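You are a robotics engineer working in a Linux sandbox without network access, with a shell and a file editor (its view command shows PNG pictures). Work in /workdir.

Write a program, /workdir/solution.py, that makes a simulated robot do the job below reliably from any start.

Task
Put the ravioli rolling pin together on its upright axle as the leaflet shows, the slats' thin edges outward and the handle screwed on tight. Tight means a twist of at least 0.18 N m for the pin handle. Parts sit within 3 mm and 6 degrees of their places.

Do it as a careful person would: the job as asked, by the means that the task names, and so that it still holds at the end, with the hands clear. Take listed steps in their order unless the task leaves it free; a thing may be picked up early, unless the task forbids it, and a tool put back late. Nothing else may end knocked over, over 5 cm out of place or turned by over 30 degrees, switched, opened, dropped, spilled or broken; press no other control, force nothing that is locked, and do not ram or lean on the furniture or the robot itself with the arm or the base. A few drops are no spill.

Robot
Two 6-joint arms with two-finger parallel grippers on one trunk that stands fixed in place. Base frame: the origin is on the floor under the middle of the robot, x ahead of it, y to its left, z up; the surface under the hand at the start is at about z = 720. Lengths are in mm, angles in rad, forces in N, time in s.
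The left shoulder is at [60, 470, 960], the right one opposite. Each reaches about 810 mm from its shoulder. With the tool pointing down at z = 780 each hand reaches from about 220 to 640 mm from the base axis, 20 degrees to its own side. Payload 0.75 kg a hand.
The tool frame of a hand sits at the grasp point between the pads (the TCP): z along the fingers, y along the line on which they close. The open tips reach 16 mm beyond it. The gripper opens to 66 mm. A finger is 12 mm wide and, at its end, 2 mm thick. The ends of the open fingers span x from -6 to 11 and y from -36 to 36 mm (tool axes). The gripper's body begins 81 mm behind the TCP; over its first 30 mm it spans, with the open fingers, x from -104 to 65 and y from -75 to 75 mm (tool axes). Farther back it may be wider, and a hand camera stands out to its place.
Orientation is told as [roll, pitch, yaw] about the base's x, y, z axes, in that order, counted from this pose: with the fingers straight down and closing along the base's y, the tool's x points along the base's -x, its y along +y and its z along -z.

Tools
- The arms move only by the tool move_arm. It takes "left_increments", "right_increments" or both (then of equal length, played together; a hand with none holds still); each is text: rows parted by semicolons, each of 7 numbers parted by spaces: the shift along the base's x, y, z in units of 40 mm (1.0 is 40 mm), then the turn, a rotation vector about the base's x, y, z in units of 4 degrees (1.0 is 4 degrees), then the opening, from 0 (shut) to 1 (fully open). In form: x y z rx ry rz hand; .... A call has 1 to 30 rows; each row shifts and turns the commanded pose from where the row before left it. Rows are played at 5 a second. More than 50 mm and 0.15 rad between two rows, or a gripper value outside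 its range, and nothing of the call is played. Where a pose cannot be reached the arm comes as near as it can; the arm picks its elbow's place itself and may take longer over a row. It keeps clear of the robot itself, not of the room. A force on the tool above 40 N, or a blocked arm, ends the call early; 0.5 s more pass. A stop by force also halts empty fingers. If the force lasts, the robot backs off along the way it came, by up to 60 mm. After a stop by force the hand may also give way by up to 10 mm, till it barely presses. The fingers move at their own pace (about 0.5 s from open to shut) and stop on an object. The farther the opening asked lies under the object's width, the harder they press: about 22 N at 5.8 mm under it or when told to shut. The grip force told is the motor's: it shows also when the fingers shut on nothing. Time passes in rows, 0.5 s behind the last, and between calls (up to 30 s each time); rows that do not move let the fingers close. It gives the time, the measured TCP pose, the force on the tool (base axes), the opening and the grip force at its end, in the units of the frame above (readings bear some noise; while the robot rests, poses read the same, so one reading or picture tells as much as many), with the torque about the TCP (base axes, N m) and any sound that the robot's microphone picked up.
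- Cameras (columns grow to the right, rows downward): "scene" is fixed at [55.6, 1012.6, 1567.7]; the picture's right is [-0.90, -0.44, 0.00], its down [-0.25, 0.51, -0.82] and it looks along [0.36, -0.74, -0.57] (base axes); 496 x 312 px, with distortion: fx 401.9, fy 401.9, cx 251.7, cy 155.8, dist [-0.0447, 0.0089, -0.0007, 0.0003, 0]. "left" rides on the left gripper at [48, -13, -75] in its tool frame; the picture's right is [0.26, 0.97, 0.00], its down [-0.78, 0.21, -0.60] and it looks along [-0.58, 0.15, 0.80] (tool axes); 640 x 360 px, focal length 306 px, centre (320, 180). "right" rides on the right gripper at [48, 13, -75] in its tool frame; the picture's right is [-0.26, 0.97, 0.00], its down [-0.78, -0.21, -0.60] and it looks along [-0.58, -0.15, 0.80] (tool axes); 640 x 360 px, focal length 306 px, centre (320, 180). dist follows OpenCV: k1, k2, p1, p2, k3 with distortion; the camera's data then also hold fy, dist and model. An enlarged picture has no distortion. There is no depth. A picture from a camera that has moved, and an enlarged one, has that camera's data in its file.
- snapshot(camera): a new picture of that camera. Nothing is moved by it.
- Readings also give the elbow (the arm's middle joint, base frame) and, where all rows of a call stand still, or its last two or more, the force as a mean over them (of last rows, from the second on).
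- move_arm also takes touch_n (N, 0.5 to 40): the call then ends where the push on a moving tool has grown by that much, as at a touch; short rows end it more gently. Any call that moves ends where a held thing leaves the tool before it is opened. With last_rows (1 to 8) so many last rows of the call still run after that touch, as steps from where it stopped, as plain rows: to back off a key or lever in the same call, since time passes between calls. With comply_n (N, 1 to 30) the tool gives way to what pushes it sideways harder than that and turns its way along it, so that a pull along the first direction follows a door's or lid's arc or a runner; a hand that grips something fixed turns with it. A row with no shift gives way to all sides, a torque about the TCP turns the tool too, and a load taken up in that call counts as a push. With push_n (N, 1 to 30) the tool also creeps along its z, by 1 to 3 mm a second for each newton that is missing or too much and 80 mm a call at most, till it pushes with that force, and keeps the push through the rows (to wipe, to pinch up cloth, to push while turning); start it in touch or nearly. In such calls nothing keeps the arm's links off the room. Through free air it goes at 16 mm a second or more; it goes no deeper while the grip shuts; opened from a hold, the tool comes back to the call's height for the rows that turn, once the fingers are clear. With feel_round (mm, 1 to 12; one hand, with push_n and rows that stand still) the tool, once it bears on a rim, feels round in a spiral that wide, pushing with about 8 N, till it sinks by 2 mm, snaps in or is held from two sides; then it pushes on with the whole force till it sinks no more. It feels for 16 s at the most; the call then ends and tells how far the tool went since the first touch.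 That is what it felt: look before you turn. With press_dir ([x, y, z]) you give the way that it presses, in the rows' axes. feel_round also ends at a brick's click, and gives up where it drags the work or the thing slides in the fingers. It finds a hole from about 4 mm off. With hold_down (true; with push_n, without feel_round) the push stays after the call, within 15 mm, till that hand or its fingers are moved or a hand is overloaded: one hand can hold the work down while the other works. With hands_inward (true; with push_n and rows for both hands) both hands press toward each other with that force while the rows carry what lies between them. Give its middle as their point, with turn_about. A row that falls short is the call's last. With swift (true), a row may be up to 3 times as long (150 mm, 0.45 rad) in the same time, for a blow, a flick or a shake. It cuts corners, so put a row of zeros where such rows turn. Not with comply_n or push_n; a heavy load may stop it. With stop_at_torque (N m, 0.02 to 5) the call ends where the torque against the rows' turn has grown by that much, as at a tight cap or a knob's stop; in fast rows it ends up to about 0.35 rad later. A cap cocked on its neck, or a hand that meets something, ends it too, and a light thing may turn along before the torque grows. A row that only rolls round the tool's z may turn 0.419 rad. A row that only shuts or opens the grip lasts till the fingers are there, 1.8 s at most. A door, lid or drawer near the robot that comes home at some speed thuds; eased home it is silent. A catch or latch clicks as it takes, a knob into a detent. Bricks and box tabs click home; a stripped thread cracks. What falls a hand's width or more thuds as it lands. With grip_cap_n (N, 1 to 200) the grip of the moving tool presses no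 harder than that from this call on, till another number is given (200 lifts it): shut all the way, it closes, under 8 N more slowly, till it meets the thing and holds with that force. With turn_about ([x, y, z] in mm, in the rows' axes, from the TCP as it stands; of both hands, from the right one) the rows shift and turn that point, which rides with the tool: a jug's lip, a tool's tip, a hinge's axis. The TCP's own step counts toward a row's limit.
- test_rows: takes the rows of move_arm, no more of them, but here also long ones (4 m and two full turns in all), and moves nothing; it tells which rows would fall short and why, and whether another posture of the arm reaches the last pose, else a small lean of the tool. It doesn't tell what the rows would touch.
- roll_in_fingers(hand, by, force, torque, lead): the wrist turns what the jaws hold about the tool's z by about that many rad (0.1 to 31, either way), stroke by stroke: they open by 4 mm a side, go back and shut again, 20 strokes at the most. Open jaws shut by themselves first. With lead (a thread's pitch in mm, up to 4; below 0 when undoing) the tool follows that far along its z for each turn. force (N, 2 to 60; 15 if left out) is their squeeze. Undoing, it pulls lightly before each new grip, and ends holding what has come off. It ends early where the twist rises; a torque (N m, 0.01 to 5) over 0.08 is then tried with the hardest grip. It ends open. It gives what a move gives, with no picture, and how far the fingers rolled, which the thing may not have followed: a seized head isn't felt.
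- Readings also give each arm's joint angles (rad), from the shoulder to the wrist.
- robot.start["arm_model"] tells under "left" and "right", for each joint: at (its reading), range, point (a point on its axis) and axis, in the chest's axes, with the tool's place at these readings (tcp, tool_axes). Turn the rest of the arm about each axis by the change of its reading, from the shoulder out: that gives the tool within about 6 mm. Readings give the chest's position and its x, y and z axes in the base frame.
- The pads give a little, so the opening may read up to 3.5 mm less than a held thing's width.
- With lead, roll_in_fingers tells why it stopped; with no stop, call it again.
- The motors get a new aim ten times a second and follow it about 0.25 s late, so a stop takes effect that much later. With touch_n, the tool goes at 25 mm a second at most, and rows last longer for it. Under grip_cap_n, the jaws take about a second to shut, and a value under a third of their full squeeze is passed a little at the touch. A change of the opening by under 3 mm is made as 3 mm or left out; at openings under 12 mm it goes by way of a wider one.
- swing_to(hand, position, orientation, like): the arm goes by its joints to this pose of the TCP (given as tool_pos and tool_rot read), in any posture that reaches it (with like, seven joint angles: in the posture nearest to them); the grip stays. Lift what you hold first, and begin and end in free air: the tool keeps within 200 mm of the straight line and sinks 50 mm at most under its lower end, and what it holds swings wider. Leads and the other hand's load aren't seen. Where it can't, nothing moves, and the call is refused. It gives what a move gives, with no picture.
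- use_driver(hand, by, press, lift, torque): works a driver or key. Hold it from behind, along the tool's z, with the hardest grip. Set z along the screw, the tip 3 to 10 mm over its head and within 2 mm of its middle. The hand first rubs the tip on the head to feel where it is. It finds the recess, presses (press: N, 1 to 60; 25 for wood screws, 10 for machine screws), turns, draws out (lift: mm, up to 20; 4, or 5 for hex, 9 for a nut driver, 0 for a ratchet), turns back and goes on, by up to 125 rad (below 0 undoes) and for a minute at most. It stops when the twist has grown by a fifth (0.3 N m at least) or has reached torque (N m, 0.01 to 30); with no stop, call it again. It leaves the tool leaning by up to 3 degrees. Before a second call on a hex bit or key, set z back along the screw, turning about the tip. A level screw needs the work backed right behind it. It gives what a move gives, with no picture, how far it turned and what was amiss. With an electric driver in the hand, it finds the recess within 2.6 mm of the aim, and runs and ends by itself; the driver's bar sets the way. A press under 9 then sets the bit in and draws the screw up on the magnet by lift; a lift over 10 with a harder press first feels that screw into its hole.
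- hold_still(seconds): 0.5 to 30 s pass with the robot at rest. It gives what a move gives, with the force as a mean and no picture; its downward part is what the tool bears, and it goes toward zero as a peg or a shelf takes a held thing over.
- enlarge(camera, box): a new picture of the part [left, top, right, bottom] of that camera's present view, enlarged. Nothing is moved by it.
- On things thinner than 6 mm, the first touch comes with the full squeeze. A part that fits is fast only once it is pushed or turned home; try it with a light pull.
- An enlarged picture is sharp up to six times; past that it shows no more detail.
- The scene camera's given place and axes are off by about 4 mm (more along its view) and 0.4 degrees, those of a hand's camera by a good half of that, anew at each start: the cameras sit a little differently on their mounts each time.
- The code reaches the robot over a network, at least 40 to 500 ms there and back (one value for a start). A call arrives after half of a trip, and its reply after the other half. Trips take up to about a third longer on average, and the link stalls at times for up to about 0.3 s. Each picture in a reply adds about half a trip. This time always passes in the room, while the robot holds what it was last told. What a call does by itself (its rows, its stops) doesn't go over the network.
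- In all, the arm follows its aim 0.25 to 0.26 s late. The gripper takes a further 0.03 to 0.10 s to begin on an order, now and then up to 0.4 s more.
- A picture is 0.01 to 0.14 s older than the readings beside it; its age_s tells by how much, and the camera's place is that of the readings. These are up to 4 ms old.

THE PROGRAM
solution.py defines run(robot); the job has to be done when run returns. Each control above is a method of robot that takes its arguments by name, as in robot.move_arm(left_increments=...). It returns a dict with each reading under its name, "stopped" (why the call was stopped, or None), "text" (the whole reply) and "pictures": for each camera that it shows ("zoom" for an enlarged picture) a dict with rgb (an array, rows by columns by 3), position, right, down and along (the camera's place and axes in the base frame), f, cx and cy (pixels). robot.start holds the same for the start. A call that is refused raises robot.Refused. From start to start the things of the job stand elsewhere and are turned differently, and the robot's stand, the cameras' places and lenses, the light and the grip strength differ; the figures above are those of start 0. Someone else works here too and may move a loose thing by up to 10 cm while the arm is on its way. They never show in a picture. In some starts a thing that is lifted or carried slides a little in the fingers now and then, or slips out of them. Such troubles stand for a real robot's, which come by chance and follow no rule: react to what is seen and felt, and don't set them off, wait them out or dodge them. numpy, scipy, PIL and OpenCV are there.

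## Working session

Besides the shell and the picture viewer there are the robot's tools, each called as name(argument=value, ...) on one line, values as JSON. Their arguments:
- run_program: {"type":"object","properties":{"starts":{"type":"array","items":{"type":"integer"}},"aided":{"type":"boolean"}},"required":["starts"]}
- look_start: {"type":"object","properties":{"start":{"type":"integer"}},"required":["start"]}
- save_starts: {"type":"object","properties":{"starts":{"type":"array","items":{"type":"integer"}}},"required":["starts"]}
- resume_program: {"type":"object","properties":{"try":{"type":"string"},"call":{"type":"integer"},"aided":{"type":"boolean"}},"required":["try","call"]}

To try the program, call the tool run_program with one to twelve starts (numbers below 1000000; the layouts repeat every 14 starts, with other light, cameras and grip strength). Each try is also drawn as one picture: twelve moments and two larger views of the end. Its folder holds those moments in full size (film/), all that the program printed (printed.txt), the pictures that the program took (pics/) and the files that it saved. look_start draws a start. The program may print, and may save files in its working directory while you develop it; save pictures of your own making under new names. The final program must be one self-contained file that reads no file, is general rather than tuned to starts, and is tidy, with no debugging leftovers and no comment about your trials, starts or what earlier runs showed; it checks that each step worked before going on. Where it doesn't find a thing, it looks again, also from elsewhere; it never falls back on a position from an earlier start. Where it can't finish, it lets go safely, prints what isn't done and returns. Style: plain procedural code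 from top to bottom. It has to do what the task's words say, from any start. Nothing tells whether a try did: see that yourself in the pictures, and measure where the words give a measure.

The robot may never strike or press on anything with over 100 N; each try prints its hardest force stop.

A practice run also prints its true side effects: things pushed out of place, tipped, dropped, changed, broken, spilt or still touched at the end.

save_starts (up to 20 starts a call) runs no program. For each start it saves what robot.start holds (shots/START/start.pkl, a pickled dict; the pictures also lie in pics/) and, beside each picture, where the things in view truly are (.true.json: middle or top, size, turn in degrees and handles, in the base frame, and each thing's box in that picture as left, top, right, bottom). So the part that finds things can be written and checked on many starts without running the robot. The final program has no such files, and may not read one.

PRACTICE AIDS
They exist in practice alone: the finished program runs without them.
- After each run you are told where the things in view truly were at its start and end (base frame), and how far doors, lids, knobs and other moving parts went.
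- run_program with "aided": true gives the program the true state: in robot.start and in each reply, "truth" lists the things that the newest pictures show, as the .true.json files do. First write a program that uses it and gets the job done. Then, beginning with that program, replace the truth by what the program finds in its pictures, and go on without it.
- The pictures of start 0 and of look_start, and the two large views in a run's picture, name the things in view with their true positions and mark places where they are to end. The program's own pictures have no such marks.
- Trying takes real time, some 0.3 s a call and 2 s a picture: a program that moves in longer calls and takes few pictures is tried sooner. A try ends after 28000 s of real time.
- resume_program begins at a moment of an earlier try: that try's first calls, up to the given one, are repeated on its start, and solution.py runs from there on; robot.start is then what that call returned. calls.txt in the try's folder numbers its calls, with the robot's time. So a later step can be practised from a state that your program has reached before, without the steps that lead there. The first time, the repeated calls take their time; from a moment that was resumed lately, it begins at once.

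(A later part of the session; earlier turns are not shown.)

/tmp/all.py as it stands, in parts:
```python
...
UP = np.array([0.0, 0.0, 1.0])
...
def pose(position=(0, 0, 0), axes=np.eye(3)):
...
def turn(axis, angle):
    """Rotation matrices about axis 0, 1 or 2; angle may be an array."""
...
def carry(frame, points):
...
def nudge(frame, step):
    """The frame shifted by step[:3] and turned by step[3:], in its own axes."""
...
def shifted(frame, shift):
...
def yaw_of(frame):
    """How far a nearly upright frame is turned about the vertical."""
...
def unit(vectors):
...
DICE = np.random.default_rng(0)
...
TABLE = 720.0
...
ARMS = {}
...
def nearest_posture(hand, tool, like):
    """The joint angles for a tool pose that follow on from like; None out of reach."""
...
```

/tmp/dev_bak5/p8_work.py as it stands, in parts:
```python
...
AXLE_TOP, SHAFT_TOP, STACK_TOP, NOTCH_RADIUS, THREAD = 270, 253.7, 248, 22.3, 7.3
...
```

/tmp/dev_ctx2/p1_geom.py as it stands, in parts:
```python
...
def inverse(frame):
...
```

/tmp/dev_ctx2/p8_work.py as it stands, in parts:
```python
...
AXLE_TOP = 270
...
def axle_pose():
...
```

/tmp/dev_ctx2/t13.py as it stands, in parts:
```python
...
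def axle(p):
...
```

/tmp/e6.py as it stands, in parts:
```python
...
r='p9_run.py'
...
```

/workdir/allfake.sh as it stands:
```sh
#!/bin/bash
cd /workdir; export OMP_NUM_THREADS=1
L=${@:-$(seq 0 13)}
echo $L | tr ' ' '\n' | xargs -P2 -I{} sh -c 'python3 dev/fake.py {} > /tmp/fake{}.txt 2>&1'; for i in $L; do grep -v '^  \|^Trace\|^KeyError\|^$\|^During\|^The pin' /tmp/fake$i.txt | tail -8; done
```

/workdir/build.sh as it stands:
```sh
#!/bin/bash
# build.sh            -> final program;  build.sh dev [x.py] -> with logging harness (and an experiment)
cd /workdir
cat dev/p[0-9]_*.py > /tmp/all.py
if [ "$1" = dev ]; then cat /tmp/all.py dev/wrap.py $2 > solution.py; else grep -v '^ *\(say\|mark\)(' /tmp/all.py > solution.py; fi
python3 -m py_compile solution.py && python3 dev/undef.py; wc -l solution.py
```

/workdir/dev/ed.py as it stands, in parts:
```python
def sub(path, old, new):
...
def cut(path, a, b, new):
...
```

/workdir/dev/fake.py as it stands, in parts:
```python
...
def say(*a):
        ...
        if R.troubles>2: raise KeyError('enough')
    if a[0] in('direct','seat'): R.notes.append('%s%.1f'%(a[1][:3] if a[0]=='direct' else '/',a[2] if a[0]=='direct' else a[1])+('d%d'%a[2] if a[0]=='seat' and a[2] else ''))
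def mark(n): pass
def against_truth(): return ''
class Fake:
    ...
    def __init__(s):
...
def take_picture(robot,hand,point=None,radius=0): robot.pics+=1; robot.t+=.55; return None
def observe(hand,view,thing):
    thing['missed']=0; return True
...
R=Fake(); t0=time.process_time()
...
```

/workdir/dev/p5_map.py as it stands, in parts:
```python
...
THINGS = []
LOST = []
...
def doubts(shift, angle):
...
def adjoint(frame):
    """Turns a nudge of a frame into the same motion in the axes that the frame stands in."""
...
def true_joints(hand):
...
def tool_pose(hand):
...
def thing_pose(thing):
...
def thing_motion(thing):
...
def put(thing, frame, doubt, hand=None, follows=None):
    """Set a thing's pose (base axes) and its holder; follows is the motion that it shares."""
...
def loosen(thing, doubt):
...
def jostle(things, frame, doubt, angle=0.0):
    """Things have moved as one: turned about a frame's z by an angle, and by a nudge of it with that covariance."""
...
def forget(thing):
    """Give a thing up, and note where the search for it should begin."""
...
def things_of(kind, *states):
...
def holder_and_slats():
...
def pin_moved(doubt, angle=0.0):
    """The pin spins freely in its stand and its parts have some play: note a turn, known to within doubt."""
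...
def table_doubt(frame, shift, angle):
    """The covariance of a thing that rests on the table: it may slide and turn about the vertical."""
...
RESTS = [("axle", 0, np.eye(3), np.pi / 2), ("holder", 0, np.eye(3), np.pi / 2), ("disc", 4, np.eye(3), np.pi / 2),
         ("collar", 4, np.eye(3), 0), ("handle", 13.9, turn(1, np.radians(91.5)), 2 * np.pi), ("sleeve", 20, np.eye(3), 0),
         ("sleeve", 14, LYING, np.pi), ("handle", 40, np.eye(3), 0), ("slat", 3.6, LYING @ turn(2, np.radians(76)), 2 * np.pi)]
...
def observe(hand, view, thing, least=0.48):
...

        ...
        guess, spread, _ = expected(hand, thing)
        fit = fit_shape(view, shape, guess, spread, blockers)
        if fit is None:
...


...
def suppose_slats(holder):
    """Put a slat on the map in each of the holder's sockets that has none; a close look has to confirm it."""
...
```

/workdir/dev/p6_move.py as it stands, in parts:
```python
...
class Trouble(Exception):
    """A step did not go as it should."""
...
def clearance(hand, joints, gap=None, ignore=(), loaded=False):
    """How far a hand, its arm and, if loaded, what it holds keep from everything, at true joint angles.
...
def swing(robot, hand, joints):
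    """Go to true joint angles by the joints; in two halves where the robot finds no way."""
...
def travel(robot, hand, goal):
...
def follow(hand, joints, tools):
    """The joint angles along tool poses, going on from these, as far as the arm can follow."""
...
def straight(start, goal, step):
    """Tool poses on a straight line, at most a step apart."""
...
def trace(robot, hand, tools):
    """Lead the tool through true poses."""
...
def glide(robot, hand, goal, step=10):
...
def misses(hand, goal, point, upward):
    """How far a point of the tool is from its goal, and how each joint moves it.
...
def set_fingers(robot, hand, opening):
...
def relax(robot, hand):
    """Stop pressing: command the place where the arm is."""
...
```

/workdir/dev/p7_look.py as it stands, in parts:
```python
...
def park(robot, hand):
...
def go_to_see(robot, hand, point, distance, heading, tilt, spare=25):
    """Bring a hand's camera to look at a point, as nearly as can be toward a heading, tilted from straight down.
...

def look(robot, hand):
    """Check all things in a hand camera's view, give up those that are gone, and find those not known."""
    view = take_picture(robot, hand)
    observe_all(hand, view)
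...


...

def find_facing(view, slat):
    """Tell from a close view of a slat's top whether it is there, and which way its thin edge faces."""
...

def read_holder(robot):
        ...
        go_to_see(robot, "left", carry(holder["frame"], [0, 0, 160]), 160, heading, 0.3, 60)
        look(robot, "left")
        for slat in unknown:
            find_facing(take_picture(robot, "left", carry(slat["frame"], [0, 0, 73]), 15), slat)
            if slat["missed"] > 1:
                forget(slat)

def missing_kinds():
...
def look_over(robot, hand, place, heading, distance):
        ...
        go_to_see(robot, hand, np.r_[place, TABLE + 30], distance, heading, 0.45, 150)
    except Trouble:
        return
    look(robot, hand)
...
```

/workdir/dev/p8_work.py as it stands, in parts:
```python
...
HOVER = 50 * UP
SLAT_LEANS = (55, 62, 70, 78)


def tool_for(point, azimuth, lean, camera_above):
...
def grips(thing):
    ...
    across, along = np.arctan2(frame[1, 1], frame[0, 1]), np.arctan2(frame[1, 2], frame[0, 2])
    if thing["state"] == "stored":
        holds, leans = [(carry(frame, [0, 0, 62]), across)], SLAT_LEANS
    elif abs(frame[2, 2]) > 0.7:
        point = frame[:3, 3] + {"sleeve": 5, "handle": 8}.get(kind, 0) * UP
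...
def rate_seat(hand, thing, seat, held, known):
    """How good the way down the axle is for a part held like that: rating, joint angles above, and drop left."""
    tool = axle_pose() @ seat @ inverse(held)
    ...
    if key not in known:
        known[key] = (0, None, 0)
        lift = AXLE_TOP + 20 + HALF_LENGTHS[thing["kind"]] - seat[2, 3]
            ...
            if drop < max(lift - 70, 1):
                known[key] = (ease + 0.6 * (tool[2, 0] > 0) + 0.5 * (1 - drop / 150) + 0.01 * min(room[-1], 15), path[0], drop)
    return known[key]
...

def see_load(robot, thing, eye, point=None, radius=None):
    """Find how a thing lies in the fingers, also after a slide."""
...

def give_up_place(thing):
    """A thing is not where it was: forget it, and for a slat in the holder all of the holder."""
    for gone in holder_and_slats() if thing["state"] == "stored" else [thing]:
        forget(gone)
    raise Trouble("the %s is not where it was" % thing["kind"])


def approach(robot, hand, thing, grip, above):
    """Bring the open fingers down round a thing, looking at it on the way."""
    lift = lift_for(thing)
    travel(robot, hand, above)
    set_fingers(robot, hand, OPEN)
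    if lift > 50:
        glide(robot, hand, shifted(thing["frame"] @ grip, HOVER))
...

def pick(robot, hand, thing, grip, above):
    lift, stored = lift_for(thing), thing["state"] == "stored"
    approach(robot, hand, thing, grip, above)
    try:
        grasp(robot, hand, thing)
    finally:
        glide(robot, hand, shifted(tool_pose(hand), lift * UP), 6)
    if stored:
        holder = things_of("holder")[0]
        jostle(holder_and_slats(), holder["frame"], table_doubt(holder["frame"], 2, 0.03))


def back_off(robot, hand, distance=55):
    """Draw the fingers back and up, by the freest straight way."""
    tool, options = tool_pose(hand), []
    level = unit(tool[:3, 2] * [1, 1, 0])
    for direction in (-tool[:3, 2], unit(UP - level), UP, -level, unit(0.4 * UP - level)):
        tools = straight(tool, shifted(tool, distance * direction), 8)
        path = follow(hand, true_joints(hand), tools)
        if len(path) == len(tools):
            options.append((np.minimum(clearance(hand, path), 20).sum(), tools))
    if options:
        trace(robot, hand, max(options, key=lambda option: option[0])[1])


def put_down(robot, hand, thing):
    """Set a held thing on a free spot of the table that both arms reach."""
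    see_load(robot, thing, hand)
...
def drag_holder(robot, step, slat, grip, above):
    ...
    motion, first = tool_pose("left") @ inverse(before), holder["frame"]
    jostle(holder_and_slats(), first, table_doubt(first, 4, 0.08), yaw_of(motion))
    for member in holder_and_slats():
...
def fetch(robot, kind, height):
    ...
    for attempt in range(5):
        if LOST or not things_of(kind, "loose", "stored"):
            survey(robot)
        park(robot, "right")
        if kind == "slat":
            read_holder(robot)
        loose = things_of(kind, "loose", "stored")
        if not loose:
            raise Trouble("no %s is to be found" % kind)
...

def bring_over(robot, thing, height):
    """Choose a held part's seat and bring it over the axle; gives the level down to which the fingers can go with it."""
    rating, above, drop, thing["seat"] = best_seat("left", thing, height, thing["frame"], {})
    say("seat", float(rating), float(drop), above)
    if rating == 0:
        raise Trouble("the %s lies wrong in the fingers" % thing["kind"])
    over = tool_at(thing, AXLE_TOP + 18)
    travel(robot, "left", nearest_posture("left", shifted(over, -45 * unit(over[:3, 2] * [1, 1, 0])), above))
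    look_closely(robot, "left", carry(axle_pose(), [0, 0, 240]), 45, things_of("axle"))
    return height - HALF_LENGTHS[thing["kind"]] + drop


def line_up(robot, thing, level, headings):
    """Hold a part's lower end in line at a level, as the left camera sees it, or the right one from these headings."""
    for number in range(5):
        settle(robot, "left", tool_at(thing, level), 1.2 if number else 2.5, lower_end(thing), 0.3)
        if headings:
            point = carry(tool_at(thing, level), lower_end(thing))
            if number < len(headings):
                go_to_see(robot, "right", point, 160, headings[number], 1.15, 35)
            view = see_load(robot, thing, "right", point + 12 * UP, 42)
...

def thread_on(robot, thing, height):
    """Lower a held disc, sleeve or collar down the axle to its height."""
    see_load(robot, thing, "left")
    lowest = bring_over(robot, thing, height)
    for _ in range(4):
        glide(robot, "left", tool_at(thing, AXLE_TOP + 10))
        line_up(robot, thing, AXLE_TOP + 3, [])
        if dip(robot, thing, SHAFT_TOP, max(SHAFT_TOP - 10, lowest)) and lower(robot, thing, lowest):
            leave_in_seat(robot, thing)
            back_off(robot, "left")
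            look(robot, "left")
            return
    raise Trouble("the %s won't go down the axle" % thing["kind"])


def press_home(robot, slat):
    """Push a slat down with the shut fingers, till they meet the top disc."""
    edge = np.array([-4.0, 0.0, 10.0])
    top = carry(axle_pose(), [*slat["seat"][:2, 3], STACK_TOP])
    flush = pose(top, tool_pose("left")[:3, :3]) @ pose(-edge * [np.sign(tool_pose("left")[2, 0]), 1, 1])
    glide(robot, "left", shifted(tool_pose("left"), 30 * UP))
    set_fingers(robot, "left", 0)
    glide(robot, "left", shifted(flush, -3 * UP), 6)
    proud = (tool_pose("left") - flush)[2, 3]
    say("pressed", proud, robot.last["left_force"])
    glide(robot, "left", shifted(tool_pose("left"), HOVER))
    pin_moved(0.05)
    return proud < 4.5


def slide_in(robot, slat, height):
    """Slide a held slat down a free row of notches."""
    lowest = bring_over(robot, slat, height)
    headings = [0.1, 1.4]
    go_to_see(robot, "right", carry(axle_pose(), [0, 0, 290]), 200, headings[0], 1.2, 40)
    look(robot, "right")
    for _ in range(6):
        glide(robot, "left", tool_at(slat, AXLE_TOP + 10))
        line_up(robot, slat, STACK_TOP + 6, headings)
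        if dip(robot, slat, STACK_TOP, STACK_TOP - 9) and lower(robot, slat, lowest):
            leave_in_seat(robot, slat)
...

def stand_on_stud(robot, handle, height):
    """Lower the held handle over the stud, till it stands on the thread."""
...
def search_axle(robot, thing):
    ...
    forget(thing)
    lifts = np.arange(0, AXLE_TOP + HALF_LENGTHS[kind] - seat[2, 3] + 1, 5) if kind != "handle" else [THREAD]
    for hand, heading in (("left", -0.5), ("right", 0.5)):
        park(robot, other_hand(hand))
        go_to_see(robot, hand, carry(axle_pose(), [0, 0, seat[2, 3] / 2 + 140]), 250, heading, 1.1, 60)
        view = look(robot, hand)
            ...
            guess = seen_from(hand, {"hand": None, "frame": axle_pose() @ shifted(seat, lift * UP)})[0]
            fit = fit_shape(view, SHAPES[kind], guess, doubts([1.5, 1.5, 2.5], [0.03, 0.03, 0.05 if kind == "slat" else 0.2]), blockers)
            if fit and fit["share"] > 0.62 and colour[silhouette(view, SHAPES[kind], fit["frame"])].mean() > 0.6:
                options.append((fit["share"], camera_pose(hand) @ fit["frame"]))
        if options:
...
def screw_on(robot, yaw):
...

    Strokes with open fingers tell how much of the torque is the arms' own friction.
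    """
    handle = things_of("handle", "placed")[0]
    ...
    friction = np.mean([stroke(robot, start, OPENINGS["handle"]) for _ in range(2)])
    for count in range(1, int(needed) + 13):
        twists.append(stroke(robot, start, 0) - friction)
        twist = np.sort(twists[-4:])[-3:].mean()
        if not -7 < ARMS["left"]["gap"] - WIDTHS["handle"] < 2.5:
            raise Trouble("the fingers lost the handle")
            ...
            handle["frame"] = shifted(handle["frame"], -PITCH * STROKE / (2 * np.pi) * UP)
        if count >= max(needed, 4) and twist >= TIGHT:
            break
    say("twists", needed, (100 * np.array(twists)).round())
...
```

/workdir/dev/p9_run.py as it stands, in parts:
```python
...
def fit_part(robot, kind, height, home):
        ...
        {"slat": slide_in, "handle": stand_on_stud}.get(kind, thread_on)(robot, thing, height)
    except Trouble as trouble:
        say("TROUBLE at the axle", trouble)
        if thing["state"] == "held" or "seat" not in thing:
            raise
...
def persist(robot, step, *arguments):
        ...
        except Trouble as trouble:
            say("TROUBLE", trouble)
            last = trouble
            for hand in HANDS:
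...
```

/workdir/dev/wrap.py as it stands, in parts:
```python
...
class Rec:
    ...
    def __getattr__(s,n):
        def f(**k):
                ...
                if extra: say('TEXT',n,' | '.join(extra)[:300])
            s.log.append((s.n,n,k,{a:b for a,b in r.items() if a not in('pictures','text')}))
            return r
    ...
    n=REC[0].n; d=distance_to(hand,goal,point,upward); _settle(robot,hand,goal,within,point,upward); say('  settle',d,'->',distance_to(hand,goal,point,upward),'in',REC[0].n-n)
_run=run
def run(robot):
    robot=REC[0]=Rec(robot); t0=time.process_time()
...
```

```bash
cd /workdir; cat > /tmp/e2.py <<'E'
exec(open('/workdir/dev/ed.py').read())
sub('p7_look.py','''        look(robot, "left")
        for slat in unknown:
''','''        look(robot, "left")
        if holder["missed"]:
            give_up_place(holder)
        for slat in unknown:
''')
cut('p8_work.py','def give_up_place(thing):','def approach(','')
sub('p7_look.py','def find_facing(','''def give_up_place(thing):
    """A thing is not where it was: forget it. The holder and the slats in it go together."""
    for gone in [thing] if thing["state"] == "loose" else holder_and_slats():
        forget(gone)
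    raise Trouble("the %s is not where it was" % thing["kind"])


def find_facing(''')
sub('p8_work.py','''    if thing["state"] == "stored":
        holds, leans = [(carry(frame, [0, 0, 62]), across)], SLAT_LEANS
''','''    if kind == "slat" and abs(frame[2, 2]) > 0.7:
        holds, leans = [(frame[:3, 3] + 62 * np.sign(frame[2, 2]) * frame[:3, 2], across + side) for side in (0, np.pi)], SLAT_LEANS
''')
cut('p8_work.py','def see_load(','def approach(','''def find_load(robot, thing, eye, point=None, radius=None):
    """Find how a thing lies in the fingers, also after a slide; gives the view, or None where it doesn't show the thing."""
    point = thing_pose(thing)[:3, 3] if point is None else point
    view = take_picture(robot, eye, point, radius or max(HALF_LENGTHS[thing["kind"]] + 8, 34))
    pivot = inverse(thing["frame"]) @ pose(PAD)
    for shift, angle, least in ((0.2, 0.006, 0.52), (2, 0.06, 0.6), (6, 0.2, 0.65)):
        loosen(thing, adjoint(pivot) @ doubts(shift, angle) @ adjoint(pivot).T)
        if observe(eye, view, thing, least):
            return view
    return None


def see_load(robot, thing, *arguments):
    view = find_load(robot, thing, *arguments)
    if view is None:
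        raise Trouble("the %s is not to be seen in the fingers" % thing["kind"])
    return view


''')
cut('p8_work.py','def pick(','def back_off','''def pick(robot, hand, thing, grip, above):
    """Take a thing and lift it free. Where a slat jams and brings the holder along, set them down again."""
    lift, stored = lift_for(thing), thing["state"] == "stored"
    approach(robot, hand, thing, grip, above)
    low = tool_pose(hand)
    try:
        grasp(robot, hand, thing)
    finally:
        glide(robot, hand, shifted(tool_pose(hand), lift * UP), 6)
    if not stored:
        return
    holder = things_of("holder")[0]
    jostle(holder_and_slats(), holder["frame"], table_doubt(holder["frame"], 2, 0.03))
    burden = 0.3 * (low[2, 3] + lift - tool_pose(hand)[2, 3]) - ARMS[hand]["force"][2]
    say("burden", float(burden))
    if burden > SLAT_BURDEN:
        glide(robot, hand, shifted(low, -4 * UP), 4)
        relax(robot, hand)
        put(thing, low @ thing["frame"], doubts(1, 0.03), follows=thing_motion(holder))
        thing["state"] = "stored"
        jostle(holder_and_slats(), holder["frame"], table_doubt(holder["frame"], 5, 0.1))
        set_fingers(robot, hand, OPENINGS["slat"])
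        glide(robot, hand, shifted(tool_pose(hand), HOVER))
        raise Trouble("the slat jams in the holder")


''')
sub('p8_work.py','SLAT_LEANS = (55, 62, 70, 78)\n','''SLAT_LEANS = (55, 62, 70, 78)
SLAT_BURDEN = 8.6  # N, from the force read and the arm's sag: its friction and half of the holder's weight
''')
cut('p8_work.py','def put_down(','    travel(robot, hand, above)\n    look(robot, hand)\n    see_load','''def plan_put_down(hand, thing):
    """A pose on a free spot of the table for a held thing, where both arms reach it, and the joint angles above."""
    options = []
    for x, y in DICE.uniform([300, -120], [470, 200], (40, 2)):
        room = min(np.hypot(*(thing_pose(other)[:2, 3] - [x, y])) - 45 * (other["state"] != "loose") for other in THINGS if other is not thing)
        options.append((min(room, 110) - 0.2 * np.hypot(x - 380, y - 60), x, y))
    rests = [rest for rest in RESTS if rest[0] == thing["kind"]]
    for least, (_, height, axes, _), (_, x, y) in itertools.product((0.8, 0.1), rests, sorted(options, reverse=True)):
        frames = [pose([x, y, TABLE + height], turn(2, yaw) @ axes @ flip)
                  for yaw in np.radians(np.arange(0, 360, 15)) for flip in flips(thing["kind"])]
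        tools = [over_table(shifted(frame @ inverse(thing["frame"]), UP), thing["kind"]) for frame in frames]
        rating, above, frame = max(((*rate_approach(hand, thing, tool), frame) for tool, frame in zip(tools, frames)),
                                   key=lambda option: option[0])
        if rating > least:
            return frame, above
    raise Trouble("no free spot for the %s" % thing["kind"])


def put_down(robot, hand, thing):
    """Set a held thing on the table."""
    find_load(robot, thing, hand)
    frame, above = plan_put_down(hand, thing)
''')
sub('p8_work.py','''    look(robot, hand)
    see_load(robot, thing, hand)
''','''    look(robot, hand)
    find_load(robot, thing, hand)
''')
sub('p8_work.py','table_doubt(first, 4, 0.08), yaw_of(motion))','table_doubt(first, 5, 0.15), yaw_of(motion))')
sub('p8_work.py','''        if LOST or not things_of(kind, "loose", "stored"):
            survey(robot)
        park(robot, "right")
        if kind == "slat":
            read_holder(robot)
        loose = things_of(kind, "loose", "stored")
''','''        if LOST or not things_of("holder") or not things_of(kind, "loose", "stored"):
            survey(robot)
        park(robot, "right")
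        if kind == "slat" and things_of("holder"):
            if "slat" in missing_kinds():
                suppose_slats(things_of("holder")[0])
            read_holder(robot)
        loose = [thing for thing in things_of(kind, "loose", "stored") if thing.get("facing", True)]
''')
sub('p8_work.py','''    """How good the way down the axle is for a part held like that: rating, joint angles above, and drop left."""''',
 '''    """How good the way down the axle is for a part held like that: its rating and its joint angles."""''')
sub('p8_work.py','known[key] = (0, None, 0)','known[key] = (0, None)')
sub('p8_work.py','min(room[-1], 15), path[0], drop)','min(room[-1], 15), path)')
cut('p8_work.py','def bring_over(','def line_up','''def bring_over(robot, thing, height):
    """Choose a held part's seat and bring it beside the top of the axle."""
    rating, path, thing["seat"] = best_seat("left", thing, height, thing["frame"], {})
    say("seat", float(rating), path[0] if rating else None)
    if rating == 0:
        raise Trouble("the %s lies wrong in the fingers" % thing["kind"])
    over, thing["way"] = tool_at(thing, AXLE_TOP + 18), path[3::3]
    travel(robot, "left", nearest_posture("left", shifted(over, -45 * unit(over[:3, 2] * [1, 1, 0])), path[0]))
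    look_closely(robot, "left", carry(axle_pose(), [0, 0, 240]), 45, things_of("axle"))


def lowest_level(thing):
    """The level down to which the fingers can go with a held part's lower end, and open there."""
    levels = np.linspace(AXLE_TOP, thing["seat"][2, 3] - HALF_LENGTHS[thing["kind"]], 60)
    path = follow("left", true_joints("left"), [tool_at(thing, level) for level in levels])
    free = np.r_[clearance("left", path, RELEASES[thing["kind"]], [thing]) > 1, False] if len(path) else [False]
    return levels[max(np.argmin(free) - 1, 0)]


''')
cut('p8_work.py','def thread_on(','def stand_on_stud','''def thread_on(robot, thing, height):
    """Lower a held disc, sleeve or collar down the axle to its height."""
    see_load(robot, thing, "left")
    bring_over(robot, thing, height)
    for _ in range(4):
        glide(robot, "left", tool_at(thing, AXLE_TOP + 10))
        line_up(robot, thing, AXLE_TOP + 3, [])
        lowest = lowest_level(thing)
        say("lowest", lowest, height - HALF_LENGTHS[thing["kind"]])
        if lowest > SHAFT_TOP - 1:
            raise Trouble("the %s lies wrong in the fingers" % thing["kind"])
        if dip(robot, thing, SHAFT_TOP, max(SHAFT_TOP - 10, lowest)) and lower(robot, thing, lowest):
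            leave_in_seat(robot, thing)
            back_off(robot, "left")
            look(robot, "left")
            return
    raise Trouble("the %s won't go down the axle" % thing["kind"])


def pass_disc(robot, slat, mouth, level):
    """Lower a slat's end through the notch of a lower disc, whose top is at mouth; tells whether it got to a level.

    Where it meets the disc it is lifted a little and tried with other tilts about the notches that already guide it.
    """
    pivot = pose(carry(axle_pose(), [*slat["seat"][:2, 3], mouth / 2 + 144]))
    for attempt in range(13):
        tilt = (attempt > 0) * (0.033 + 0.004 * attempt) * turn(2, 2.4 * attempt)[0]
        lean = nudge(pivot, np.r_[0, 0, 0, tilt]) @ inverse(pivot)
        over, under = lean @ tool_at(slat, mouth + 5), lean @ tool_at(slat, level)
        trace(robot, "left", straight(tool_pose("left"), over, 6) + [over] + straight(over, under, 5))
        say("pass", mouth, attempt, level, level_of(slat), misses("left", under, lower_end(slat), 1)[0], robot.last["left_force"])
        if level_of(slat) < level + 8:
            return True
    return False


def press_home(robot, slat):
    """Push a slat down with the shut fingers, till they meet the top disc; where it sticks, again from other sides."""
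    edge = np.array([-4.0, 0.0, 10.0])
    top = carry(axle_pose(), [*slat["seat"][:2, 3], STACK_TOP])
    flush = pose(top, tool_pose("left")[:3, :3]) @ pose(-edge * [np.sign(tool_pose("left")[2, 0]), 1, 1])
    glide(robot, "left", shifted(tool_pose("left"), 30 * UP))
    set_fingers(robot, "left", 0)
    for attempt in range(5):
        glide(robot, "left", shifted(flush, 2.5 * (attempt > 0) * turn(2, 2.4 * attempt)[0] - (3 + 3 * attempt) * UP), 6)
        proud = (tool_pose("left") - flush)[2, 3]
        say("pressed", proud, robot.last["left_force"])
        glide(robot, "left", shifted(flush, (proud + 25) * UP))
        if proud < 6:
            break
    glide(robot, "left", shifted(tool_pose("left"), 25 * UP))
    pin_moved(0.05)
    return proud < 6


def slide_in(robot, slat, height):
    """Slide a held slat down a free row of notches."""
    bring_over(robot, slat, height)
    headings = [0.1, 1.4]
    go_to_see(robot, "right", carry(axle_pose(), [0, 0, 290]), 200, headings[0], 1.2, 40)
    look(robot, "right")
    for _ in range(6):
        glide(robot, "left", tool_at(slat, AXLE_TOP + 10))
        line_up(robot, slat, STACK_TOP + 6, headings)
        lowest = lowest_level(slat)
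        say("lowest", lowest)
        if lowest > 170:
            raise Trouble("the slat has slid too far in the fingers")
        if dip(robot, slat, STACK_TOP, STACK_TOP - 9) and pass_disc(robot, slat, 200, 184):
            pass_disc(robot, slat, 152, max(lowest, 135))
            leave_in_seat(robot, slat)
            if press_home(robot, slat):
                look(robot, "right")
            return
        headings.reverse()
    raise Trouble("the slat won't go into its notch")


''')
cut('p8_work.py','    lifts = np.arange(0, AXLE_TOP','    for hand, heading in (("left", -0.5), ("right", 0.5)):','''    lifts = np.arange(0, AXLE_TOP + HALF_LENGTHS[kind] - seat[2, 3] + 1, 5)
    lifts = {"handle": [THREAD], "slat": [0, 8, 56, 104]}.get(kind, lifts)
    spread = doubts([1.5, 1.5, 0.8], 0.04) if kind == "slat" else doubts([1.5, 1.5, 2.5], [0.03, 0.03, 0.2])
''')
sub('p8_work.py','doubts([1.5, 1.5, 2.5], [0.03, 0.03, 0.05 if kind == "slat" else 0.2]), blockers)','spread, blockers)')
sub('p8_work.py','options.append((fit["share"], camera_pose','options.append((fit["share"] + 0.02 * (lift == 0), camera_pose')
sub('p8_work.py','''    for count in range(1, int(needed) + 13):
        twists.append''','''    for count in range(1, int(needed) + 13):
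        if count % 4 == 0:
            swing(robot, "left", true_joints("left"))
        twists.append''')
sub('p8_work.py','''        if count >= max(needed, 4) and twist >= TIGHT:
''','''        if count >= max(needed, 5) and twist >= TIGHT and np.mean(twists[-5:-2]) >= 0.85 * TIGHT:
''')
sub('p8_work.py','''    Strokes with open fingers tell how much of the torque is the arms' own friction.
''','''    Strokes with open fingers tell how much of the torque is the arms' own friction. Rows are
    relative and their errors add up, so every few strokes the command is set anew.
''')
sub('p9_run.py','''    except Trouble as trouble:
        say("TROUBLE at the axle", trouble)
        if thing''','''    except Trouble:
        if thing''')
sub('p9_run.py','''            say("TROUBLE", trouble)
''','')
sub('wrap.py','_run=run\n','''def _tinit(s,*a): Exception.__init__(s,*a); say('TROUBLE',*a)
Trouble.__init__=_tinit
_run=run
''')
sub('wrap.py',"            s.log.append(","""            ex=[key+' '+str(r[key])[:60] for key in r if not key.startswith(('left_','right_','chest')) and key not in('stopped','taken','truth','t','stops so far','text','pictures') and 'times; it' not in key and 'joints allow' not in key]
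            if ex: say('NOTE',n,ex)
            s.log.append(""")
sub('fake.py',"def mark(n): pass\n","""def _tinit(s,*a): Exception.__init__(s,*a); say('TROUBLE',*a)
Trouble.__init__=_tinit
def mark(n): pass
""")
sub('fake.py',"+('d%d'%a[2] if a[0]=='seat' and a[2] else ''))",")\n    if a[0]=='lowest' and (len(a)<3 or a[1]>a[2]+.1): R.notes.append('d%d'%(a[1]-(a[2] if len(a)>2 else 0)))")
sub('fake.py',"def observe(hand,view,thing):","def observe(hand,view,thing,least=0):")
E
python3 /tmp/e2.py; ./build.sh; ./allfake.sh 1 7
```

```text
unused ['finger_shape', 'run']
2139 solution.py
[28 66] TROUBLE the disc is not to be seen in the fingers
[30 70] TROUBLE the disc is not to be seen in the fingers
[48 109] TROUBLE the disc is not to be seen in the fingers
start 1 calls 48 pics 29 sim 109 cpu 11 dis2.8 dis2.8
[28 66] TROUBLE the disc is not to be seen in the fingers
[30 70] TROUBLE the disc is not to be seen in the fingers
[50 113] TROUBLE the disc is not to be seen in the fingers
start 7 calls 50 pics 29 sim 113 cpu 11 dis2.8 dis2.8
```

```bash
cd /workdir && ls && ls dev && wc -l dev/p*_*.py && cat dev/fake.py && cat allfake.sh build.sh
```

```text
__pycache__
allfake.sh
build.sh
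dev
mont.py
pics
runs
shots
solution.py
start0
tab.py
v.py
cal.pkl
e1.py
e2.py
e3.py
ed.py
fake.py
hist
k0.py
lib.py
meas.py
p1_geom.py
p2_shapes.py
p3_edges.py
p4_arm.py
p5_map.py
p6_move.py
p7_look.py
p8_work.py
p9_run.py
t1.py
t10.py
t11.py
t12.py
t13.py
t14.py
t15.py
t16.py
t17.py
t18.py
t19.py
t2.py
t20.py
t21.py
t22.py
t23.py
t24.py
t25.py
t26.py
t27.py
t3.py
t4.py
t5.py
t6.py
t7.py
t8.py
t9.py
undef.py
viz.py
wrap.py
x1.py
x10.py
x11.py
x12.py
x2.py
x3.py
x4.py
x5.py
x6.py
x7.py
x8.py
x9.py
    62 dev/p1_geom.py
   102 dev/p2_shapes.py
   164 dev/p3_edges.py
   108 dev/p4_arm.py
   417 dev/p5_map.py
   285 dev/p6_move.py
   125 dev/p7_look.py
   793 dev/p8_work.py
   106 dev/p9_run.py
  2162 total
# offline stand-in: perfect perception and a kinematic arm, to check the flow and the planning
import sys,json,pickle,time,traceback,glob as _g
for _f in sorted(_g.glob('/workdir/dev/p[0-9]_*.py')): exec(compile(open(_f).read(),_f,'exec'))
np.set_printoptions(precision=1,suppress=True,linewidth=200)
S=int(sys.argv[1]); VERB=len(sys.argv)>2
KIND={'notched disc':'disc','spacer sleeve':'sleeve','long slat':'slat','end collar':'collar','pin handle':'handle','pin axle':'axle','slat holder':'holder'}
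T={}
for c in ['scene','left','right']:
    for t in json.load(open(f'/workdir/shots/{S}/pics/000_{c}.true.json'))['things']: T[(t['name'],tuple(t['centre']))]=t
if S==7: T[('slat holder',())]=dict(name='slat holder',centre=[*np.mean([t['centre'][:2] for t in T.values() if t['name']=='long slat'],axis=0),747],yaw=159-270,tilt=0)
def say(*a):
    if VERB or a[0] in('TROUBLE','TROUBLE at the axle','room','dragged'): print('[%d %.0f]'%(R.n,R.t),*a)
    if a[0]=='TROUBLE':
        pickle.dump(dict(THINGS=THINGS,FILTER=FILTER,ARMS=ARMS),open('/tmp/trouble%d.pkl'%S,'wb')); R.troubles=getattr(R,'troubles',0)+1
        if R.troubles>2: raise KeyError('enough')
    if a[0] in('direct','seat'): R.notes.append('%s%.1f'%(a[1][:3] if a[0]=='direct' else '/',a[2] if a[0]=='direct' else a[1]))
    if a[0]=='lowest' and (len(a)<3 or a[1]>a[2]+.1): R.notes.append('d%d'%(a[1]-(a[2] if len(a)>2 else 0)))
def _tinit(s,*a): Exception.__init__(s,*a); say('TROUBLE',*a)
Trouble.__init__=_tinit
def mark(n): pass
def against_truth(): return ''
class Fake:
    class Refused(Exception): pass
    def __init__(s):
        s.start=pickle.load(open(f'/workdir/shots/{S}/start.pkl','rb')); s.last=dict(s.start); s.n=0; s.t=0; s.notes=[]; s.cmd={}; s.pics=0; s.strokes=0
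    def go(s,hand,q):
        j=s.j.get(hand,ARMS[hand]['joints']); d,u=leads(hand,q-leads(hand,q).mean(0))-ARMS[hand]['learnt']; s.j[hand]=np.clip(j,q-u,q-d); s.cmd[hand]=q
    j={}
    def reply(s,hand):
        t=forward(hand,s.j[hand])[0]; s.n+=1
        s.last.update({hand+'_tool_pos':t[:3,3],hand+'_tool_rot':Rotation.from_matrix(t[:3,:3]@TOOL_DOWN).as_euler('xyz'),hand+'_joint angles':np.insert(s.j[hand],2,0),'stopped':None})
        return dict(s.last)
    def swing_to(s,hand,position,like,orientation):
        s.go(hand,np.delete(like,2)); s.t+=2; return s.reply(hand)
    def move_arm(s,**k):
        (key,rows),=k.items(); hand=key.split('_')[0]; rows=np.array([r.split() for r in rows.split(';')],float); assert len(rows)<=30
        for r in rows:
            assert np.linalg.norm(r[:3])<1.25 and np.radians(4*np.linalg.norm(r[3:6]))<.15,r
            t=forward(hand,s.cmd[hand])[0]; t=pose(t[:3,3]+40*r[:3],Rotation.from_rotvec(np.radians(4*r[3:6])).as_matrix()@t[:3,:3])
            s.go(hand,nearest_posture(hand,t,s.cmd[hand]))
        gap=rows[-1,6]*OPEN; p=carry(forward(hand,s.j[hand])[0],PAD)
        if gap==0:
            if load_of(hand): gap=WIDTHS[load_of(hand)['kind']]-1.3
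            else:
                q=carry(inverse(axle_pose()),p)
                near=[t for t in things_of(None,'loose','stored')+things_of('handle') if min(block_distance(carry(inverse(t['frame']),p),b) for b in BLOCKS[t['kind']])<5]
                gap=WIDTHS[near[0]['kind']]-1.3 if near else (56.7 if q[2]<110 else 6.6) if np.hypot(*q[:2])<8 else 0
                if near and near[0]['state']=='placed':
                    s.strokes+=1; s.last['left_ft_torque']=[0,0,.6*(s.strokes>24)]
        s.last[hand+'_finger_gap']=gap; s.t+=.2*len(rows)+1
        return s.reply(hand)
def take_picture(robot,hand,point=None,radius=0): robot.pics+=1; robot.t+=.55; return None
def observe(hand,view,thing,least=0):
    thing['missed']=0; return True
def observe_fingers(*a): pass
def find_facing(view,slat):
    y=np.radians([t['yaw'] for t in T.values() if t['name']=='long slat'][0]); slat['frame']=pose(slat['frame'][:3,3],turn(2,y)); slat['facing']=True
def discover(hand,view):
    if THINGS or hand=='right': return
    for t in T.values():
        k=KIND.get(t['name']); c=np.array(t['centre'],float)
        if not k: continue
        if k in('axle','holder'): c[2]=720
        f=pose(c,turn(2,np.radians(t['yaw']))@(turn(1,np.radians(91.5)) if t['tilt']>45 else np.eye(3)))
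        put(dict(kind=k,state='fixed' if k in('axle','holder') else 'stored' if k=='slat' else 'loose',facing=k!='slat'),f,doubts(1,.01))
    if missing_kinds(): print('layout lacks',missing_kinds())
    for k in missing_kinds():
        if k=='slat':
            for x,y in HOLDER_SOCKETS:
                f=things_of('holder')[0]['frame']@pose([x,y,84])
                if min(np.linalg.norm(f[:3,3]-o['frame'][:3,3]) for o in things_of('slat'))>9: put(dict(kind=k,state='stored',facing=False),f,doubts(1,.01))
        while len(things_of(k))<WANTED[k]: put(dict(kind=k,state='loose'),pose([300+60*len(things_of(k)),-380,720+HALF_LENGTHS[k]]),doubts(1,.01))
R=Fake(); t0=time.process_time()
if 'HOOK' in globals(): HOOK()
try: run(R)
except Exception: traceback.print_exc()
print('start',S,'calls',R.n,'pics',R.pics,'sim',round(R.t),'cpu',round(time.process_time()-t0),' '.join(R.notes))
#!/bin/bash
cd /workdir; export OMP_NUM_THREADS=1
L=${@:-$(seq 0 13)}
echo $L | tr ' ' '\n' | xargs -P2 -I{} sh -c 'python3 dev/fake.py {} > /tmp/fake{}.txt 2>&1'; for i in $L; do grep -v '^  \|^Trace\|^KeyError\|^$\|^During\|^The pin' /tmp/fake$i.txt | tail -8; done
#!/bin/bash
# build.sh            -> final program;  build.sh dev [x.py] -> with logging harness (and an experiment)
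cd /workdir
cat dev/p[0-9]_*.py > /tmp/all.py
if [ "$1" = dev ]; then cat /tmp/all.py dev/wrap.py $2 > solution.py; else grep -v '^ *\(say\|mark\)(' /tmp/all.py > solution.py; fi
python3 -m py_compile solution.py && python3 dev/undef.py; wc -l solution.py
```

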